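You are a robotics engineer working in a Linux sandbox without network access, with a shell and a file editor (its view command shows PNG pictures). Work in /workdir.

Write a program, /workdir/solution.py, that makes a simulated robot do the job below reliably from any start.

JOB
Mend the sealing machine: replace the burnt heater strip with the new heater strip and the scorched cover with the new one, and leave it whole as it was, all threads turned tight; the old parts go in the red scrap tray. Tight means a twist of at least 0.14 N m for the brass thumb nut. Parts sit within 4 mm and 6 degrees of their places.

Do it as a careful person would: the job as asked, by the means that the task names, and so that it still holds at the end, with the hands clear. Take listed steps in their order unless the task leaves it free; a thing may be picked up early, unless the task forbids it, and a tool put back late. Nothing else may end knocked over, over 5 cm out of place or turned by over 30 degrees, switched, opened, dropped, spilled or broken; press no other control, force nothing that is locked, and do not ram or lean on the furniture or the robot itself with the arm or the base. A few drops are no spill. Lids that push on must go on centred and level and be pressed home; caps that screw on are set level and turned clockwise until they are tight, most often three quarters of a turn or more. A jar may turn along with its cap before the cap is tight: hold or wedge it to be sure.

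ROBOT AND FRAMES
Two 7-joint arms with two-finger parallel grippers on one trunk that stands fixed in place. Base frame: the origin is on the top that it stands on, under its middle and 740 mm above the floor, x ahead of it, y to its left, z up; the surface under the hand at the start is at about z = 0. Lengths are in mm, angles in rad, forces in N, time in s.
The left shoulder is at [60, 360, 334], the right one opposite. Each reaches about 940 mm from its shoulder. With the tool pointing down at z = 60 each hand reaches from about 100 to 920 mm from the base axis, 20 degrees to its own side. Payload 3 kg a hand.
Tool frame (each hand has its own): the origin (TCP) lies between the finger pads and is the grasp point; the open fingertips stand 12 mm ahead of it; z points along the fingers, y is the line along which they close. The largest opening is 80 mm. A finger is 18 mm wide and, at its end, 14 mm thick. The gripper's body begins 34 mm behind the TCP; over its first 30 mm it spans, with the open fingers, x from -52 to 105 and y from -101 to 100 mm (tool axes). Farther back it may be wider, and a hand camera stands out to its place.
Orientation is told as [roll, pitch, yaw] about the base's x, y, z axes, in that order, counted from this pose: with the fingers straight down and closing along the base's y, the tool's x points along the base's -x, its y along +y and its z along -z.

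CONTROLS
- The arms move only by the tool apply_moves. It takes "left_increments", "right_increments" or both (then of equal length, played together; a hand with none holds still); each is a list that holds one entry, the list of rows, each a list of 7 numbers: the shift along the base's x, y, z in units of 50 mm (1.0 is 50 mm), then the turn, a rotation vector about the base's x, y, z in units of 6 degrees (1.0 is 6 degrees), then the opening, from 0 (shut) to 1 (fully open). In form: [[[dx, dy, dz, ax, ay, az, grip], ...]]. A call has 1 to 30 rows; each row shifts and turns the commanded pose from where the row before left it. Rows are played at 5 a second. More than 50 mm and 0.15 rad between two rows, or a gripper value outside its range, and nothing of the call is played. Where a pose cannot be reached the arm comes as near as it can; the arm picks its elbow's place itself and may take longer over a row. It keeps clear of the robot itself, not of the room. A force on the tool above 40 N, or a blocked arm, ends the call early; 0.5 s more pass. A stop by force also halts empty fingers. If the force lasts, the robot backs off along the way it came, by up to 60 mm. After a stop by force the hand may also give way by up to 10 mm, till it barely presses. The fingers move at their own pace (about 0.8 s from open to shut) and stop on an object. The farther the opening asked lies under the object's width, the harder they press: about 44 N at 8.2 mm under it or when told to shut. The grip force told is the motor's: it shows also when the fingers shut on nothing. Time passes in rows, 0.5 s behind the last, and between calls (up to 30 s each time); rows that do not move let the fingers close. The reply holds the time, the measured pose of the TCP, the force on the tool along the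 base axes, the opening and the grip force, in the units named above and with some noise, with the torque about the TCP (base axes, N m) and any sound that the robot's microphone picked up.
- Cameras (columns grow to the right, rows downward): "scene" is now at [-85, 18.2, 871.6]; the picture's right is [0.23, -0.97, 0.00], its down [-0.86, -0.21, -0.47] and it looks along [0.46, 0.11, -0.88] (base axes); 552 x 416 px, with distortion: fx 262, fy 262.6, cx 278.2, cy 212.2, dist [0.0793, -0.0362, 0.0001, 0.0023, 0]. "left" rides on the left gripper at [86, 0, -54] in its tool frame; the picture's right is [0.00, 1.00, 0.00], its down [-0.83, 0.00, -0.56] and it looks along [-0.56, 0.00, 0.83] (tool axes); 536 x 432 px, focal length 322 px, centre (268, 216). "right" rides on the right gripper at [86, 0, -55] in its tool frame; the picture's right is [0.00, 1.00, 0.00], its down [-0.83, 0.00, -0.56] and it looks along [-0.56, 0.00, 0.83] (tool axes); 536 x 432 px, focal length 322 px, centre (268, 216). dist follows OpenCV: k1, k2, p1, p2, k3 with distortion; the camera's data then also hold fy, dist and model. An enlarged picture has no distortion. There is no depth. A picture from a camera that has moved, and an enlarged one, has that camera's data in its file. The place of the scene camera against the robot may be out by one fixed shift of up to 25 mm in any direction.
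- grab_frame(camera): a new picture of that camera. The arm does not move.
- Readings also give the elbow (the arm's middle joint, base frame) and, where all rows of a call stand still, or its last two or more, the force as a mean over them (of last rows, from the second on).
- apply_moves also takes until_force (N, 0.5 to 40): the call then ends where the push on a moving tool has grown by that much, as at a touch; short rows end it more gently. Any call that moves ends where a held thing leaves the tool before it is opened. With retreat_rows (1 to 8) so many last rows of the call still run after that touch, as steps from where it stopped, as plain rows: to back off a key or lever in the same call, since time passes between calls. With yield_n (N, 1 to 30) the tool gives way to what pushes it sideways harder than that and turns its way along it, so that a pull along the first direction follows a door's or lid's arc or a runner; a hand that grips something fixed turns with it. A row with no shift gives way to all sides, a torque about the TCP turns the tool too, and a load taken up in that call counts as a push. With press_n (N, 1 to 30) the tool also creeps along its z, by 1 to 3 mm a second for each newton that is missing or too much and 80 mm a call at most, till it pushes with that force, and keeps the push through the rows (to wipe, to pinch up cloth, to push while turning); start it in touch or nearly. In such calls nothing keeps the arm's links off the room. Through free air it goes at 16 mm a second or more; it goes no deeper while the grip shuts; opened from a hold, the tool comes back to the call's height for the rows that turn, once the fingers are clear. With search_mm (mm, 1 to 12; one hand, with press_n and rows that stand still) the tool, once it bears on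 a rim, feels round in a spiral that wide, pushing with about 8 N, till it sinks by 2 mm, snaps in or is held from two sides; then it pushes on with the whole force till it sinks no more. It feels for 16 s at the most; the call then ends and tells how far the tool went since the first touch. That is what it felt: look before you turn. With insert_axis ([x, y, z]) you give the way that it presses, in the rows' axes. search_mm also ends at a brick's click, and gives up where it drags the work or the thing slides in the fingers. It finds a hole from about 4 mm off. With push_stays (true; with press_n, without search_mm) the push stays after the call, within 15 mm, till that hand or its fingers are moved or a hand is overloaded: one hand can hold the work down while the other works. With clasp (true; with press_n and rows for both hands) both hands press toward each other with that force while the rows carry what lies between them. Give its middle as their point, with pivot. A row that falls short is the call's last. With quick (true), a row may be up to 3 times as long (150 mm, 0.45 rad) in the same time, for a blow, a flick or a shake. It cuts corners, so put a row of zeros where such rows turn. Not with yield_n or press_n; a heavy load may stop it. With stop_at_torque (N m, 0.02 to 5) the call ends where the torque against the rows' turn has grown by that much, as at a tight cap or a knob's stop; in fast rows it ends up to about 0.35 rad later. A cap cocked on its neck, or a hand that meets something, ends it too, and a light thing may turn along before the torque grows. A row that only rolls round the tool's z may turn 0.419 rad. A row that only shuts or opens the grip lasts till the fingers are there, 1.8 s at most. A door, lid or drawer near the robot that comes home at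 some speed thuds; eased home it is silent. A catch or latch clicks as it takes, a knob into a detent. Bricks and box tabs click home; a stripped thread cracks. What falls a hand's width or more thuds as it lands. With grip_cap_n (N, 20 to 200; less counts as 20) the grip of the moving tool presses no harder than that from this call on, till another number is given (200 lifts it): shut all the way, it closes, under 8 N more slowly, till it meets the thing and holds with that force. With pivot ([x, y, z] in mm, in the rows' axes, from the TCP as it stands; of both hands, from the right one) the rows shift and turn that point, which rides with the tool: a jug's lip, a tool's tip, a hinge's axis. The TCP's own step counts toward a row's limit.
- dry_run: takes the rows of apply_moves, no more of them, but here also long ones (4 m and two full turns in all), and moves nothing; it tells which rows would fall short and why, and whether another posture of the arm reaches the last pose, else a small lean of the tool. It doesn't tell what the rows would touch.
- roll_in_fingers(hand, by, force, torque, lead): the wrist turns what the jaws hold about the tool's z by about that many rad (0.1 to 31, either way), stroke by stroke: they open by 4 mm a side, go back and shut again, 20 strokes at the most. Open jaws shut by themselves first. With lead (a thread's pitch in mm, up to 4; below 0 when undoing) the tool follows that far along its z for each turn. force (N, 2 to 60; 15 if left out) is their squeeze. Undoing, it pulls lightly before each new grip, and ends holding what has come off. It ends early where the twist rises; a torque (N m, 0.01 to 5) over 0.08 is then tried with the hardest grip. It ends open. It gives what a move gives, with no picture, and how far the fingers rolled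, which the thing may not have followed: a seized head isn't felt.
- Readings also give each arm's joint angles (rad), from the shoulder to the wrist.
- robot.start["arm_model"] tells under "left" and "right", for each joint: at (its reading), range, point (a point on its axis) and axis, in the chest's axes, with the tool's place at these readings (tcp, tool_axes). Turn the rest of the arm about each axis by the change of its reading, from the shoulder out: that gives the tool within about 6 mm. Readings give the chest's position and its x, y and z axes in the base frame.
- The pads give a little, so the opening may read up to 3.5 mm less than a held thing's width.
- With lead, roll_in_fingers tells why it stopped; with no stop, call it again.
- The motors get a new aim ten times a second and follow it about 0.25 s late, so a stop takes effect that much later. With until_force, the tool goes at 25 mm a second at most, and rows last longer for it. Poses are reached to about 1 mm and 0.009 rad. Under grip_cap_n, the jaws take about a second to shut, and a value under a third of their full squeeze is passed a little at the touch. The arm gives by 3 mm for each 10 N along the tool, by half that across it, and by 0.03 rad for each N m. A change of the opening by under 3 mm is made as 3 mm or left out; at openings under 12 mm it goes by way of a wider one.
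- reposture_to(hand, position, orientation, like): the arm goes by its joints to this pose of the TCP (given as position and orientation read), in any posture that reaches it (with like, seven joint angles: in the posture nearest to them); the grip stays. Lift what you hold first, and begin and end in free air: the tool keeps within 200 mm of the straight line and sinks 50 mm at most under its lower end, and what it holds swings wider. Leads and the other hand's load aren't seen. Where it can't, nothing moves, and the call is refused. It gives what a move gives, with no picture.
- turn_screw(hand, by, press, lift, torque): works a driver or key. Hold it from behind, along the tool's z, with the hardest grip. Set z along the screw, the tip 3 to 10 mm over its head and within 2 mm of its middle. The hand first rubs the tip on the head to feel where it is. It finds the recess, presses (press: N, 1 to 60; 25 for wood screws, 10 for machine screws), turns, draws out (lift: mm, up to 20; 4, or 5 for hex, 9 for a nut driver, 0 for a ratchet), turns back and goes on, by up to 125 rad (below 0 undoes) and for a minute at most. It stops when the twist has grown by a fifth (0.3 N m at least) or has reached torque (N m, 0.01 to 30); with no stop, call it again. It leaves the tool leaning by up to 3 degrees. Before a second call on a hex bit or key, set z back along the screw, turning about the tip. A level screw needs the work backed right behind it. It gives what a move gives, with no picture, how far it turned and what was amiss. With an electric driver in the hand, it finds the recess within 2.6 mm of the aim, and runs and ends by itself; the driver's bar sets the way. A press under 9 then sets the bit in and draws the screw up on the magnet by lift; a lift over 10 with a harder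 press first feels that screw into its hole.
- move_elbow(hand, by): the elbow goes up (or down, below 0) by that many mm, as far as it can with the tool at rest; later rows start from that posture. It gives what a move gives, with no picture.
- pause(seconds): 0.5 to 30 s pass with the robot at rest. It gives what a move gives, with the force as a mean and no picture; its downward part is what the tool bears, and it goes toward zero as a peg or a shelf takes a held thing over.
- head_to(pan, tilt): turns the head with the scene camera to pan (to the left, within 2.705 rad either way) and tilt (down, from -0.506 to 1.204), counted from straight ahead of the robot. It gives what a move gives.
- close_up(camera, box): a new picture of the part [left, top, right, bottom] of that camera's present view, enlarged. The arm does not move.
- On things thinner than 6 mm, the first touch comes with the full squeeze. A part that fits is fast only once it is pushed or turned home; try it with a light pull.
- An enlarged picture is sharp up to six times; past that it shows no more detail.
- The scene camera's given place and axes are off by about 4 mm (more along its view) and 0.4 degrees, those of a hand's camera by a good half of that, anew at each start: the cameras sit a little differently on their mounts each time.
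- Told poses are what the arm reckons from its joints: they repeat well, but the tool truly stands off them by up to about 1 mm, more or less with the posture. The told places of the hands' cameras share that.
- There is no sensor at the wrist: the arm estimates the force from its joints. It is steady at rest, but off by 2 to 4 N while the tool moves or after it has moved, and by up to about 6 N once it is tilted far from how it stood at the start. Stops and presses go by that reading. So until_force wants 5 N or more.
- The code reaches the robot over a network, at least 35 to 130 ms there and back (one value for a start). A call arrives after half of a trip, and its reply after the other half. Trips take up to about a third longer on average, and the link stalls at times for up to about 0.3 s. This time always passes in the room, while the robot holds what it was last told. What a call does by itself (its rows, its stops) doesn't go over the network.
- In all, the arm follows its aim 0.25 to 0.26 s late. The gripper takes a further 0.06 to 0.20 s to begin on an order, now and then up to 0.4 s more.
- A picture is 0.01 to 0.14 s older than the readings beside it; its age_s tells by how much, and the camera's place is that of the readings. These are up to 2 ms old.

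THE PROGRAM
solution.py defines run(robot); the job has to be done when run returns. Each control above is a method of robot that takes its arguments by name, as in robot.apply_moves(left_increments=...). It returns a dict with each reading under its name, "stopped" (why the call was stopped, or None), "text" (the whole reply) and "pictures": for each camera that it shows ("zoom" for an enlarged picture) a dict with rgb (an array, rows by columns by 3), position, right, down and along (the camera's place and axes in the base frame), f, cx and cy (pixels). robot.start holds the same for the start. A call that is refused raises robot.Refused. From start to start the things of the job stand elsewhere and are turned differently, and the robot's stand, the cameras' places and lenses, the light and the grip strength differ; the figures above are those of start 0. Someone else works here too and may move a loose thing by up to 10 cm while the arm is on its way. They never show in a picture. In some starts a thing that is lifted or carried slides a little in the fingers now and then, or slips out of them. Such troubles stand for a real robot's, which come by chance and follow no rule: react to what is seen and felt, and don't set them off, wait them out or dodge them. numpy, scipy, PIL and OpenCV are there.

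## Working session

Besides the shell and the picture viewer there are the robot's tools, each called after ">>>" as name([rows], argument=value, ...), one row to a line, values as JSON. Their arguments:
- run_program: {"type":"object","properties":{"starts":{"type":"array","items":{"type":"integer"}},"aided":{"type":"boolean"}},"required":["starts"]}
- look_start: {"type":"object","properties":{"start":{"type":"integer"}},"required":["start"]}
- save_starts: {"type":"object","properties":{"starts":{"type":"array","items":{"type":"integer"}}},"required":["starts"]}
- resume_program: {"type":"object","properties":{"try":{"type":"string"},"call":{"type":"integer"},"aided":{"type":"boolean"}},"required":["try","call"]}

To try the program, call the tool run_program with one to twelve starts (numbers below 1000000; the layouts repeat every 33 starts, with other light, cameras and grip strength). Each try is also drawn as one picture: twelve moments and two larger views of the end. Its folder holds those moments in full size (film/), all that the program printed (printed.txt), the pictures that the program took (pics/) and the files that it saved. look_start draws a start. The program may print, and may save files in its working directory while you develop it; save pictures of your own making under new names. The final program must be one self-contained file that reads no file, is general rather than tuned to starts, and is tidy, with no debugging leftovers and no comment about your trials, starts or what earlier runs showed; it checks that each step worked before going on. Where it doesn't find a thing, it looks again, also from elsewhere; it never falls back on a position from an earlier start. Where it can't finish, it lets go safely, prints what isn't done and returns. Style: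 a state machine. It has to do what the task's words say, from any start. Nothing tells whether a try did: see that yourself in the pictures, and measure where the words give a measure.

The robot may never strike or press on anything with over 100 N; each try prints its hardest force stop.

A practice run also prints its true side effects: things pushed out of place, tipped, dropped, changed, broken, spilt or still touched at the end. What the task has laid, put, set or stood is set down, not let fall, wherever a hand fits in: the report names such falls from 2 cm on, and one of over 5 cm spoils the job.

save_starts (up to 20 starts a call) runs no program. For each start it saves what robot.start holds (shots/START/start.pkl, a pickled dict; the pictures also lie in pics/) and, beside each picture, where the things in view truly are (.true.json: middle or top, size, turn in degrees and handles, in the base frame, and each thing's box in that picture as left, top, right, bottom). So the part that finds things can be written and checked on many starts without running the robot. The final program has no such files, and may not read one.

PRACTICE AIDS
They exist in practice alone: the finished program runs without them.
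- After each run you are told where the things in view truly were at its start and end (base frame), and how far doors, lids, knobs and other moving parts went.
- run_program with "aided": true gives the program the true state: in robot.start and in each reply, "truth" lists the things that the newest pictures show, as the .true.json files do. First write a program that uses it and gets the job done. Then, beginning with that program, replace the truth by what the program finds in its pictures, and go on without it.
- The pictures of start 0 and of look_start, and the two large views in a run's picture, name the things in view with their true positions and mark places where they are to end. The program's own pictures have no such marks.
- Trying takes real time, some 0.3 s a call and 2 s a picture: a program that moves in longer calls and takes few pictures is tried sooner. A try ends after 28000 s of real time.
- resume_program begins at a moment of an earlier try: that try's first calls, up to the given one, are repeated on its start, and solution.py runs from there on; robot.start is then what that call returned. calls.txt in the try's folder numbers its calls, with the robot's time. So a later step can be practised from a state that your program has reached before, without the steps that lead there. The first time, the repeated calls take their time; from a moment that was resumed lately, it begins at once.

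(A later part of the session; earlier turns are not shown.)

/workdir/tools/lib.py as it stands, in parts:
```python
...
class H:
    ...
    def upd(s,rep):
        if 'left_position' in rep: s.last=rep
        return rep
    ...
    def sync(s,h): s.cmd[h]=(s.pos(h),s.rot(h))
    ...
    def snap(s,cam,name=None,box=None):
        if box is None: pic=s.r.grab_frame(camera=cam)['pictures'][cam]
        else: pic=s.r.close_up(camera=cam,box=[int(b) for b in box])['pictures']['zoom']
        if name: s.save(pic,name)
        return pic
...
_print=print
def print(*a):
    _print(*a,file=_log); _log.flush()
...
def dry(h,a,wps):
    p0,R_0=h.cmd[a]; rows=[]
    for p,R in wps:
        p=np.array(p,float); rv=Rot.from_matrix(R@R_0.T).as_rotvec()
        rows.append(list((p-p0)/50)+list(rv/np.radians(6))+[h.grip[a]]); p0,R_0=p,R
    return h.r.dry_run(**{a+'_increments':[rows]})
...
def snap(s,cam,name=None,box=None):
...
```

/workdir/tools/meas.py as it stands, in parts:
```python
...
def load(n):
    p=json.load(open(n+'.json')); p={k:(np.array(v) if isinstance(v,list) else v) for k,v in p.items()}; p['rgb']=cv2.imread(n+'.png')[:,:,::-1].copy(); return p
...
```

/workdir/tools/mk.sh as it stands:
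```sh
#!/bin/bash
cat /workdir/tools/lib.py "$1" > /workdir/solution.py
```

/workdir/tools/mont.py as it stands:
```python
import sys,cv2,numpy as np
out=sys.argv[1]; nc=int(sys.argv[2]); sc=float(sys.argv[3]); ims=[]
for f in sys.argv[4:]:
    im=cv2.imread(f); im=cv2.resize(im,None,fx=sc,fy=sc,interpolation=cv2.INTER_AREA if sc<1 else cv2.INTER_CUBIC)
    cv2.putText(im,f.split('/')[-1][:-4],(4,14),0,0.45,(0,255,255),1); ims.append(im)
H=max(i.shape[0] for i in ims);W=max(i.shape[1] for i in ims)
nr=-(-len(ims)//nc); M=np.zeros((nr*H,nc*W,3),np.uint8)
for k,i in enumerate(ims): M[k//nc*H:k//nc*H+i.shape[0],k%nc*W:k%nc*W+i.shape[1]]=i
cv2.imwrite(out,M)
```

View /workdir/pics/m.png

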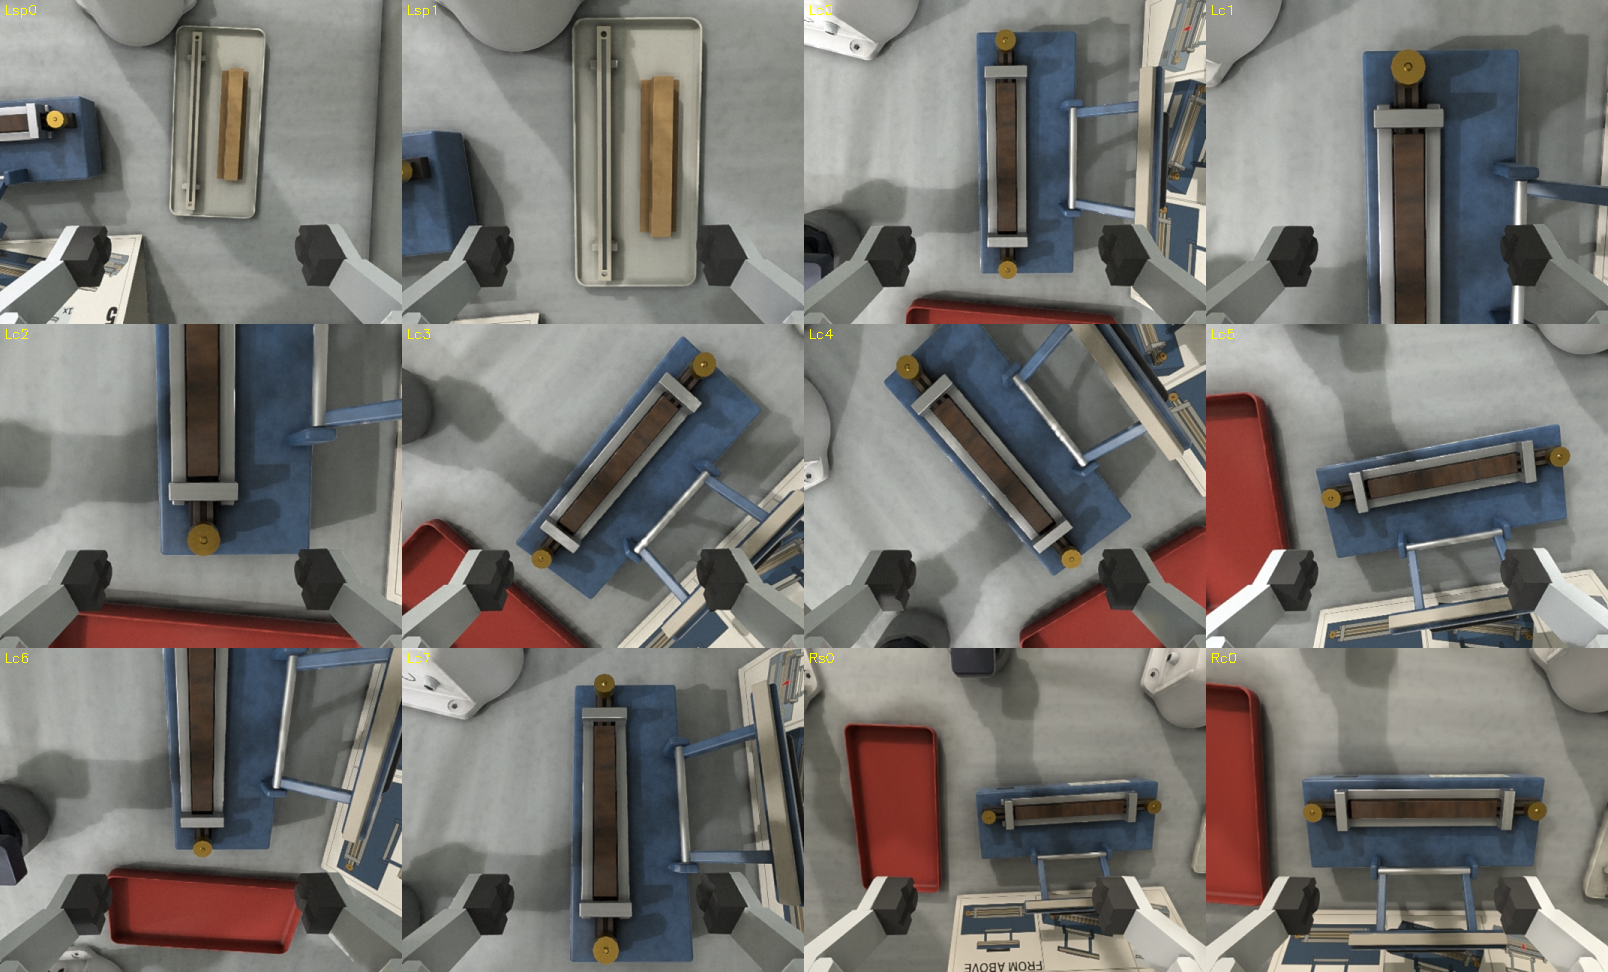

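```bash
cd /workdir; tail -4 runs/015_start14/log.txt | cut -c1-420; echo; sed -n 94,160p runs/015_start24/log.txt | cut -c1-230 | awk 'NR<12 || NR>40'; python - <<'E'
import json,glob,pickle
import numpy as np
for s in range(33):
    T=[]
    for f in glob.glob(f'shots/{s}/pics/*.true.json'):
        d=json.load(open(f)); T+= d if isinstance(d,list) else d.get('things',[])
    N=sorted({tuple(t['centre'][:2]) for t in T if t['name']=='brass thumb nut'},key=lambda p:p[1])
    print(s,N,[round(np.hypot(n[0]-60,n[1]-360)) for n in N[-1:]])
E
```

```text
 right t 228.6 p [247.8, 30.2, 130.1] o [0.007, 0.0, -0.019] F [1.3, -1.0, -1.8] T [0.11, 0.04, -0.09] w 32.0 gf 0.0 stop None {}
 right t 233.2 p [250.1, 140.7, 129.9] o [0.003, 0.005, 2.696] F [0.2, -2.2, -2.2] T [0.16, -0.28, -0.01] w 32.0 gf 0.1 stop None {}
 right t 234.8 p [250.4, 204.2, 124.5] o [0.001, 0.002, 2.693] F [0.0, -2.8, -1.0] T [0.11, -0.12, -0.01] w 32.0 gf 0.2 stop None {'right hand out of reach, approached as far as the arm can': 'row 3 (row 3: the arm would meet the other arm; short by 32.0 mm and 0.0 rad)'}
 right t 235.7 p [250.4, 203.8, 124.6] o [0.001, 0.0, 2.693] F [0.0, -2.7, -1.0] T [0.11, -0.12, -0.01] w 32.0 gf 0.1 stop None {'right hand out of reach, approached as far as the arm can': 'row 1 (row 1: the arm would meet the other arm; short by 37.0 mm and 0.0 rad)'}

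 right t 218.0 p [252.4, -34.5, 67.4] o [-0.003, 0.002, -0.002] F [0.0, -1.6, -0.9] T [0.22, -0.01, 0.12] w 32.0 gf 0.0 stop None {'left_mean force': [0.04, 0.09, 0.72], 'right_mean force': [-0.01, -1.65, -0.84]}
 right t 218.9 p [251.6, -34.6, 114.8] o [-0.003, 0.0, -0.002] F [0.9, 0.0, -2.8] T [-0.02, 0.06, 0.06] w 32.0 gf 0.1 stop None {}
 right t 219.9 p [199.3, -18.9, 130.0] o [-0.005, -0.001, -0.002] F [0.4, 0.8, -1.4] T [-0.09, 0.02, 0.05] w 32.0 gf 0.0 stop None {}
 right t 223.9 p [200.4, 91.2, 129.5] o [0.005, 0.002, 2.358] F [-0.2, 0.0, -1.4] T [0.02, -0.12, 0.1] w 32.0 gf 0.0 stop None {}
 right t 225.9 p [200.0, 209.0, 120.8] o [0.007, 0.002, 2.354] F [0.0, 0.0, -0.7] T [-0.05, -0.04, -0.01] w 32.0 gf 0.0 stop None {'right hand out of reach, approached as far as the arm can': 'row 4 (row 4: the arm would meet the 
 right t 226.7 p [200.5, 211.7, 109.0] o [-0.007, 0.0, 2.356] F [0.0, 0.5, -1.7] T [-0.03, 0.01, 0.04] w 32.0 gf 0.1 stop None {'right hand out of reach, approached as far as the arm can': 'row 1 (row 1: the arm would meet the oth
 right t 227.4 p [200.5, 212.4, 107.5] o [-0.003, 0.0, 2.355] F [-0.3, 0.4, -0.5] T [0.0, -0.02, 0.0] w 32.0 gf 0.2 stop None {'right hand out of reach, approached as far as the arm can': 'row 1 (row 1: the arm would meet the othe
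 right t 228.2 p [200.5, 212.4, 107.7] o [-0.005, 0.0, 2.355] F [-0.3, 0.4, -0.4] T [0.0, -0.03, 0.01] w 32.0 gf 0.2 stop None {'right hand out of reach, approached as far as the arm can': 'row 1 (row 1: the arm would meet the oth
 right t 228.9 p [200.5, 212.4, 107.6] o [-0.005, 0.0, 2.355] F [-0.2, 0.4, -0.6] T [0.0, -0.03, 0.0] w 32.0 gf 0.1 stop None {'right hand out of reach, approached as far as the arm can': 'row 1 (row 1: the arm would meet the othe
 right t 229.7 p [200.5, 212.4, 107.6] o [-0.005, 0.0, 2.355] F [-0.1, 0.5, -0.5] T [0.0, -0.01, 0.02] w 32.0 gf 0.0 stop None {'right hand out of reach, approached as far as the arm can': 'row 1 (row 1: the arm would meet the oth
 right t 230.4 p [200.5, 212.4, 107.6] o [-0.005, 0.0, 2.355] F [-0.1, 0.4, -0.8] T [0.01, -0.01, 0.01] w 32.0 gf 0.0 stop None {'right hand out of reach, approached as far as the arm can': 'row 1 (row 1: the arm would meet the ot
 right t 287.7 p [193.2, 211.5, 113.9] o [0.061, -0.03, -1.335] F [-0.2, 0.4, -1.9] T [0.0, 0.01, -0.1] w 15.0 gf 0.1 stop None {'right hand out of reach, approached as far as the arm can': 'row 2 (row 2: joint 3, 7 at its end (1 
 right t 291.1 p [193.6, 211.2, 126.9] o [0.061, -0.03, -1.335] F [0.3, 1.3, -2.5] T [-0.04, 0.04, -0.02] w 15.0 gf 0.0 stop None {}
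 right t 291.8 p [192.9, 211.2, 142.2] o [0.061, -0.03, -1.335] F [-0.3, -0.3, -0.6] T [-0.05, -0.22, -0.09] w 15.0 gf 0.1 stop None {}
 right t 293.6 p [193.0, 211.3, 142.5] o [0.066, -0.012, -2.016] F [0.7, 0.8, -1.5] T [-0.11, 0.04, 0.15] w 15.0 gf 0.0 stop None {'right hand out of reach, approached as far as the arm can': 'row 6 (row 6: the arm would meet the 
 right t 297.0 p [199.7, -18.2, 114.1] o [-0.005, 0.0, 2.356] F [-0.7, 0.9, -0.5] T [-0.11, -0.07, 0.16] w 15.0 gf 0.1 stop None {}
 right t 301.0 p [199.9, -18.5, 114.3] o [-0.002, 0.002, -0.007] F [-0.4, 0.9, -1.5] T [-0.11, -0.04, 0.0] w 15.0 gf 0.1 stop None {}
 right t 301.9 p [252.6, 11.0, 109.5] o [-0.002, 0.003, -0.002] F [0.2, 0.3, -1.9] T [-0.03, 0.07, 0.02] w 15.0 gf 0.0 stop None {}
 right t 302.7 p [252.0, 11.6, 69.6] o [-0.002, 0.002, -0.004] F [-1.3, 0.8, -1.0] T [-0.11, -0.17, 0.0] w 15.0 gf 0.1 stop None {}
 right t 305.3 p [252.4, 11.7, 64.4] o [0.0, 0.002, -0.002] F [-0.6, 0.5, -0.7] T [-0.03, -0.07, 0.16] w 15.0 gf 0.1 stop stopped in row 11 (right hand): the force on the tool passed its limit at 40 N (the readings are from after 
 right t 306.6 p [252.4, 11.8, 64.4] o [0.0, 0.002, -0.002] F [-0.8, -0.2, -0.7] T [0.03, 0.0, 0.08] w 32.0 gf 0.2 stop None {'left_mean force': [0.03, 0.68, 0.69], 'right_mean force': [-0.81, -0.27, -0.29]}
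 right t 307.6 p [252.2, 10.5, 115.0] o [-0.001, 0.0, -0.003] F [-0.1, 0.5, -2.3] T [0.02, 0.13, -0.02] w 32.0 gf 0.1 stop None {}
 right t 308.6 p [199.8, -19.2, 130.2] o [0.002, -0.005, -0.003] F [-1.1, 0.3, -1.0] T [0.0, -0.07, -0.08] w 32.0 gf 0.0 stop None {}
 right t 311.6 p [200.1, 31.6, 130.1] o [-0.002, 0.002, 1.567] F [0.2, -0.9, -0.2] T [0.16, 0.02, 0.02] w 32.0 gf 0.1 stop None {}
 right t 312.6 p [200.6, 91.0, 129.4] o [-0.002, 0.005, 1.565] F [-0.8, -1.4, -0.4] T [0.08, 0.04, -0.02] w 32.0 gf 0.0 stop None {}
 right t 313.6 p [199.9, 91.1, 77.3] o [0.0, 0.0, 1.566] F [-0.3, 0.3, -1.3] T [0.02, -0.02, 0.06] w 32.0 gf 0.1 stop None {}
 right t 314.4 p [199.8, 90.9, 73.9] o [0.0, 0.0, 1.566] F [-0.7, 0.2, -1.7] T [-0.07, 0.0, 0.12] w 32.0 gf 0.1 stop None {}
 right t 315.1 p [200.9, 91.0, 77.8] o [0.0, -0.002, 1.567] F [-1.1, 0.0, -2.2] T [-0.11, -0.21, -0.01] w 32.0 gf 0.1 stop None {}
 right t 315.9 p [201.2, 91.2, 74.2] o [0.0, 0.0, 1.566] F [-0.6, -0.2, -1.6] T [-0.04, -0.06, 0.09] w 32.0 gf 0.1 stop None {}
 right t 316.6 p [199.8, 90.8, 78.2] o [0.0, -0.002, 1.567] F [-0.7, -0.4, -2.2] T [0.12, -0.06, 0.02] w 32.0 gf 0.0 stop None {}
 right t 317.3 p [200.2, 90.8, 73.6] o [0.0, 0.0, 1.566] F [0.0, -0.1, -0.8] T [0.07, 0.17, 0.14] w 32.0 gf 0.0 stop None {}
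 right t 318.5 p [200.2, 90.8, 73.7] o [0.0, 0.0, 1.566] F [-0.2, -0.1, -0.7] T [0.07, 0.17, 0.14] w 12.8 gf 36.0 stop None {'left_mean force': [0.0, 0.0, 0.81], 'right_mean force': [-0.22, -0.12, -0.82]}
 right t 320.2 p [200.0, 91.1, 76.2] o [0.0, -0.002, 1.567] F [-1.6, -0.3, -4.0] T [0.1, -0.09, 0.0] w 12.8 gf 36.3 stop stopped in row 5 (right hand): the force on the tool changed by as much as was asked; the commanded pose now 
 right t 321.0 p [201.0, 91.0, 115.8] o [0.0, 0.0, 1.567] F [0.8, 0.5, -1.7] T [-0.22, 0.08, 0.1] w 0.0 gf 28.2 stop stopped in row 1 (right hand): the held thing left the tool; the commanded pose is now the measured one {}
 right t 322.7 p [200.0, -79.9, 114.8] o [-0.002, -0.002, 1.567] F [0.8, 0.7, -0.9] T [-0.01, 0.07, 0.1] w 0.0 gf 27.8 stop None {}
 right t 324.3 p [232.8, -139.0, 114.5] o [-0.001, -0.003, 0.988] F [-0.5, 1.3, -2.2] T [-0.13, 0.03, -0.07] w 0.0 gf 27.9 stop None {'right hand out of reach, approached as far as the arm can': "row 5 (row 5: the arm would meet t
 right t 325.6 p [233.0, -138.3, 80.3] o [-0.001, 0.0, 0.627] F [0.4, 0.6, 0.5] T [0.03, 0.09, 0.02] w 0.0 gf 27.7 stop None {'right hand out of reach, approached as far as the arm can': "row 4 (row 4: the arm would meet the robot
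 right t 349.6 p [233.0, -138.4, 80.3] o [-0.002, 0.0, 0.629] F [0.5, 0.8, 0.7] T [0.0, 0.1, 0.02] w 0.0 gf 28.3 stop None {}
0 [(268.0, 14.0), (253.0, 270.0)] [213]
1 [(260.0, -3.0), (262.0, 253.0)] [229]
2 [(276.0, 23.0), (253.0, 278.0)] [210]
3 [(219.0, 21.0), (204.0, 277.0)] [166]
4 [(248.0, 29.0), (249.0, 285.0)] [203]
5 [(196.0, -5.0), (210.0, 251.0)] [185]
6 [(252.0, 7.0), (269.0, 263.0)] [230]
7 [(246.0, 24.0), (248.0, 280.0)] [204]
8 [(251.0, -13.0), (267.0, 243.0)] [238]
9 [(245.0, 30.0), (245.0, 286.0)] [199]
10 [(245.0, 30.0), (245.0, 286.0)] [199]
11 [(262.0, -7.0), (261.0, 249.0)] [230]
12 [(245.0, 30.0), (245.0, 286.0)] [199]
13 [(256.0, 9.0), (275.0, 265.0)] [235]
14 [(247.0, 12.0), (251.0, 268.0)] [212]
15 [(251.0, 26.0), (258.0, 282.0)] [213]
16 [(248.0, 23.0), (248.0, 279.0)] [205]
17 [(255.0, 15.0), (260.0, 271.0)] [219]
18 [(261.0, -32.0), (253.0, 224.0)] [236]
19 [(245.0, 30.0), (245.0, 286.0)] [199]
20 [(248.0, -19.0), (247.0, 237.0)] [224]
21 [(251.0, 18.0), (258.0, 274.0)] [216]
22 [(261.0, 29.0), (263.0, 285.0)] [216]
23 [(259.0, -61.0), (259.0, 195.0)] [259]
24 [(200.0, -37.0), (201.0, 219.0)] [199]
25 [(258.0, -14.0), (270.0, 242.0)] [241]
26 [(258.0, -6.0), (263.0, 250.0)] [231]
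27 [(254.0, 11.0), (262.0, 267.0)] [222]
28 [(256.0, 29.0), (263.0, 285.0)] [216]
29 [(245.0, 30.0), (245.0, 286.0)] [199]
30 [(207.0, 28.0), (201.0, 284.0)] [160]
31 [(271.0, -75.0), (257.0, 180.0)] [267]
32 [] []
```

View /workdir/runs/015_start24/film.png

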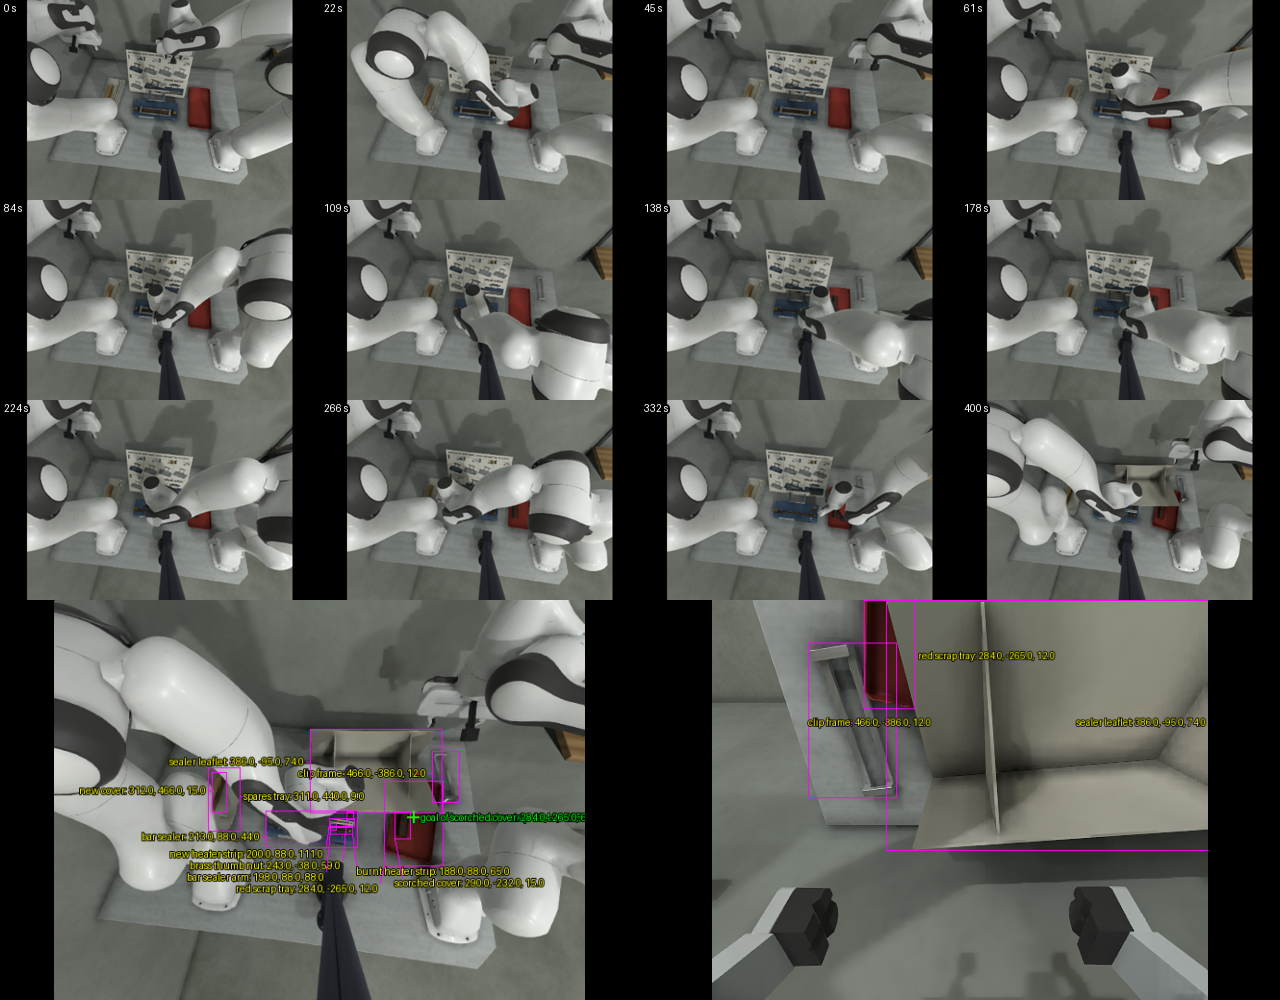

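```bash
cd /workdir; tail -8 runs/015_start14/calls.txt | cut -c1-300; ls runs/015_start14 | grep -v -E "png|json|true"; cat runs/015_start14/printed.txt | tail -20 | cut -c1-300; python - <<'E'
import pickle,numpy as np
s=pickle.load(open('shots/0/start.pkl','rb'))
print(s.keys())
np.set_printoptions(suppress=True,precision=3,linewidth=200)
for h in('left','right'):
    m=s['arm_model'][h]
    for k,v in m.items(): print(h,k,np.array(v).tolist())
print({k:v for k,v in s['arm_model'].items() if k not in('left','right')})
E
```

```text
167 226.6 s apply_moves
168 227.6 s apply_moves
169 227.6 s grab_frame
170 228.6 s apply_moves
171 233.2 s apply_moves
172 234.8 s apply_moves
173 234.9 s grab_frame
174 235.7 s apply_moves
calls.txt
film
log.txt
pics
printed.txt
solution.py
Traceback (most recent call last):
  File "solution.py", line 169, in run
    h.go(a,C+Z(130),Rn,g=0.4); h.go(a,n+Z(120),Rn); h.snap(a,'n%d'%k); fine(h,a,n+Z(82),Rn)
                                                                       ~~~~^^^^^^^^^^^^^^^^
  File "solution.py", line 100, in fine
    h.go(a,P+[0,0,up],R); h.go(a,P,R,n=1)
                          ~~~~^^^^^^^^^^^
  File "solution.py", line 24, in go
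    rep=s.upd(s.r.apply_moves(**{h+'_increments':[rows[:30]]},**kw)); rows=rows[30:]
              ~~~~~~~~~~~~~~~^^^^^^^^^^^^^^^^^^^^^^^^^^^^^^^^^^^^^^
Refused: row 1 steps farther than a row can; nothing moved
dict_keys(['stopped', 'text', 'time_s', 'left_position', 'left_orientation', 'left_contact_force', 'left_torque', 'left_width', 'left_grasp_force', 'left_joint angles', 'left_elbow', 'right_position', 'right_orientation', 'right_contact_force', 'right_torque', 'right_width', 'right_grasp_force', 'right_joint angles', 'right_elbow', 'chest position', 'chest axes', 'head pan, tilt', 'pictures', 'arm_model'])
left at [-0.54245, -0.47909, -0.01169, 2.61712, -0.00733, 1.00269, -0.551]
left range [[-2.86234, 2.86234], [-1.72788, 1.72788], [-2.86234, 2.86234], [0.10472, 3.03687], [-2.86234, 2.86234], [-0.57596, 3.12414], [-3.64774, 2.07694]]
left point [[60.0, 360.0, 0.0], [60.0, 360.0, 0.0], [-64.7, 284.8, 280.5], [-2.5, 323.4, 318.5], [311.2, 516.1, 181.7], [311.2, 516.1, 181.7], [386.3, 562.1, 74.8]]
left axis [[0.0, 0.0, -1.0], [-0.5162, 0.8565, 0.0], [0.3947, 0.2379, -0.8875], [-0.525, 0.8511, -0.0054], [-0.7193, -0.4403, 0.5373], [-0.5217, 0.8532, 0.0008], [-0.0003, -0.0011, 1.0]]
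left slides [False, False, False, False, False, False, False]
left tcp [386.3, 562.2, -25.2]
left tool_axes [[-1.0, 0.0022, -0.0002], [0.0022, 1.0, 0.0011], [0.0003, 0.0011, -1.0]]
right at [0.68295, 0.55484, 0.05358, 1.36572, -0.02985, 1.22208, 0.73897]
right range [[-2.86234, 2.86234], [-1.72788, 1.72788], [-2.86234, 2.86234], [0.10472, 3.03687], [-2.86234, 2.86234], [-0.57596, 3.12414], [-3.64774, 2.07694]]
right point [[60.0, -360.0, 0.0], [60.0, -360.0, 0.0], [189.1, -254.9, 268.6], [240.7, -207.3, 225.2], [530.0, 52.8, 171.4], [530.0, 52.8, 171.4], [595.0, 112.1, 64.4]]
right axis [[0.0, 0.0, 1.0], [-0.6311, 0.7757, 0.0], [0.4087, 0.3325, 0.85], [-0.6655, 0.7459, 0.0282], [0.6947, 0.6328, -0.342], [-0.6733, 0.7393, 0.0001], [-0.0004, -0.0002, -1.0]]
right slides [False, False, False, False, False, False, False]
right tcp [594.9, 112.0, -35.6]
right tool_axes [[-1.0, 0.0002, 0.0004], [0.0002, 1.0, -0.0001], [-0.0004, -0.0002, -1.0]]
{}
```

```bash
cd /workdir; cat > tools/e13.py <<'E'
def run(robot):
    h=H(robot)
    for k in('left_position','left_joint angles','left_elbow','right_position','right_joint angles','right_elbow'): _print(k,robot.start[k])
    h.snap('scene','sc')
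    a='right'; R=h.cmd[a][1]
    def test(tag):
        t=dry(h,a,[([251,268,120],R),([251,268,82],R)])['text']; _print(tag,t[:300].replace('\n',' | '), h.last['left_joint angles'],h.last['left_elbow'],h.last['right_elbow'])
    test('as is')
    for by in(60,60,-200,-60):
        try: h.upd(robot.move_elbow(hand='right',by=by)); h.sync(a); test('right %d'%by)
        except robot.Refused as e: _print(e)
    for by in(60,-100,-60):
        try: h.upd(robot.move_elbow(hand='left',by=by)); test('left %d'%by)
        except robot.Refused as e: _print(e)
E
sh tools/mk.sh tools/e13.py || cat tools/mk.sh
```

```text
(no output)
```

>>> resume_program(try="015_start14", call=171)

```text
start 14: the program ran to its end; ended at 243 s after 16 calls; force stops 0; side effects: none; picture: runs/016_start14/film.png
truly, at the start (base frame, mm): bar sealer middle [274.0, 140.0, 44.0], turned -91.0 degrees; new heater strip middle [326.0, 426.0, 21.0], turned 0.0 degrees; new cover middle [268.0, 482.0, 15.0], turned -176.0 degrees; clip frame middle [249.0, 140.0, 66.0], turned -91.0 degrees; brass thumb nut middle [251.0, 268.0, 74.0], turned -91.0 degrees; brass thumb nut middle [247.0, 12.0, 74.0], turned -91.0 degrees; burnt heater strip middle [249.0, 140.0, 65.0], turned -91.0 degrees; scorched cover middle [249.0, 140.0, 61.0], turned -91.0 degrees; red scrap tray top [248.0, -145.0, 6.0], turned -102.0 degrees; sealer leaflet middle [547.0, 156.0, 133.0], turned -93.0 degrees; bar sealer arm middle [371.0, 138.0, 122.0], turned to 135.0 degrees (shut 0.0, open 135.0); spares tray middle [326.0, 462.0, 9.0], turned -90.0 degrees
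truly, at the end (base frame, mm): bar sealer middle [274.0, 139.0, 44.0], turned -91.0 degrees; new heater strip middle [326.0, 426.0, 21.0], turned 0.0 degrees; new cover middle [268.0, 482.0, 15.0], turned -176.0 degrees; clip frame middle [465.0, -369.0, 12.0], turned 180.0 degrees; brass thumb nut middle [251.0, 268.0, 74.0], turned -91.0 degrees; burnt heater strip middle [249.0, 140.0, 65.0], turned -91.0 degrees; scorched cover middle [256.0, -115.0, 15.0], turned 168.0 degrees; bar sealer arm middle [371.0, 138.0, 122.0], turned to 135.0 degrees (shut 0.0, open 135.0); sealer leaflet middle [547.0, 156.0, 133.0], turned -93.0 degrees; red scrap tray middle [248.0, -145.0, 12.0], turned -102.0 degrees; spares tray middle [326.0, 462.0, 9.0], turned -90.0 degrees
truly, parts that move: bar sealer arm turns from 0 (shut) to 135 (open) degrees: 135 at the start, 135 to 135 on the way, 135 at the end
left_position [449.9, 469.6, 399.4]
left_joint angles [-0.555, -0.494, 0.241, 2.377, 0.119, 1.251, -0.377]
left_elbow [3.1, 302.0, 650.0]
right_position [250.3, 140.3, 130.2]
right_joint angles [-1.199, -0.387, 2.426, 2.258, 0.424, 0.634, -1.782]
right_elbow [45.8, -176.1, 602.8]
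as is right hand would fall short: row 1, 2 (row 1: the arm would meet the other arm; short by 64.0 mm and 0.0 rad; another posture of the arm reaches the last pose) [-0.555, -0.494, 0.241, 2.377, 0.119, 1.251, -0.377] [3.1, 302.0, 650.0] [45.8, -176.1, 602.8]
right 60 right hand would fall short: row 1, 2 (row 1: the arm would meet the other arm; short by 73.0 mm and 0.0 rad; another posture of the arm reaches the last pose) [-0.555, -0.494, 0.241, 2.377, 0.119, 1.251, -0.379] [3.1, 302.0, 650.0] [71.0, -184.0, 608.9]
right 60 right hand would fall short: row 1, 2 (row 1: the arm would meet the other arm; short by 73.0 mm and 0.0 rad; another posture of the arm reaches the last pose) [-0.555, -0.494, 0.241, 2.377, 0.119, 1.251, -0.377] [3.1, 302.0, 650.0] [71.0, -184.0, 608.9]
right -200 right hand would fall short: row 1, 2 (row 1: the arm would meet the other arm; short by 64.0 mm and 0.0 rad; another posture of the arm reaches the last pose) [-0.555, -0.494, 0.239, 2.377, 0.119, 1.251, -0.379] [3.1, 302.0, 650.0] [-53.1, -144.1, 551.9]
right -60 right hand would fall short: row 1, 2 (row 1: the arm would meet the other arm; short by 64.0 mm and 0.0 rad; another posture of the arm reaches the last pose) [-0.555, -0.494, 0.241, 2.377, 0.119, 1.251, -0.379] [3.1, 302.0, 650.0] [-53.1, -144.1, 551.9]
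left 60 right hand would fall short: row 1, 2 (row 1: the arm would meet the other arm; short by 64.0 mm and 0.0 rad; another posture of the arm reaches the last pose) [-0.555, -0.494, 0.241, 2.377, 0.119, 1.251, -0.379] [3.1, 302.0, 650.0] [-53.1, -144.1, 551.9]
left -100 every row is in reach [1.011, -0.981, -0.932, 2.32, -0.73, 1.557, 0.384] [-8.9, 594.2, 551.0] [-53.1, -144.1, 551.9]
left -60 every row is in reach [1.176, -1.178, -0.96, 2.295, -0.869, 1.716, 0.511] [17.2, 639.1, 499.2] [-53.1, -144.1, 551.9]
```

```bash
cd /workdir; R=runs/015_start0; python tools/mont.py pics/m.png 4 0.75 $R/f0.png $R/f1.png $R/f1b.png $R/f3.png $R/c0.png $R/c1.png $R/n0.png $R/nh0.png $R/nhz0.png $R/nt1.png $R/t0.png $R/t1.png; python tools/mont.py pics/m2.png 4 0.75 $R/t2.png $R/o2.png $R/top.png $R/top_z.png $R/Lp0.png $R/Lp1.png $R/Lp2.png $R/Lp2z.png $R/Lp3.png $R/Lp4.png $R/Lp5.png $R/Lp5z.png
```

```text
(no output)
```

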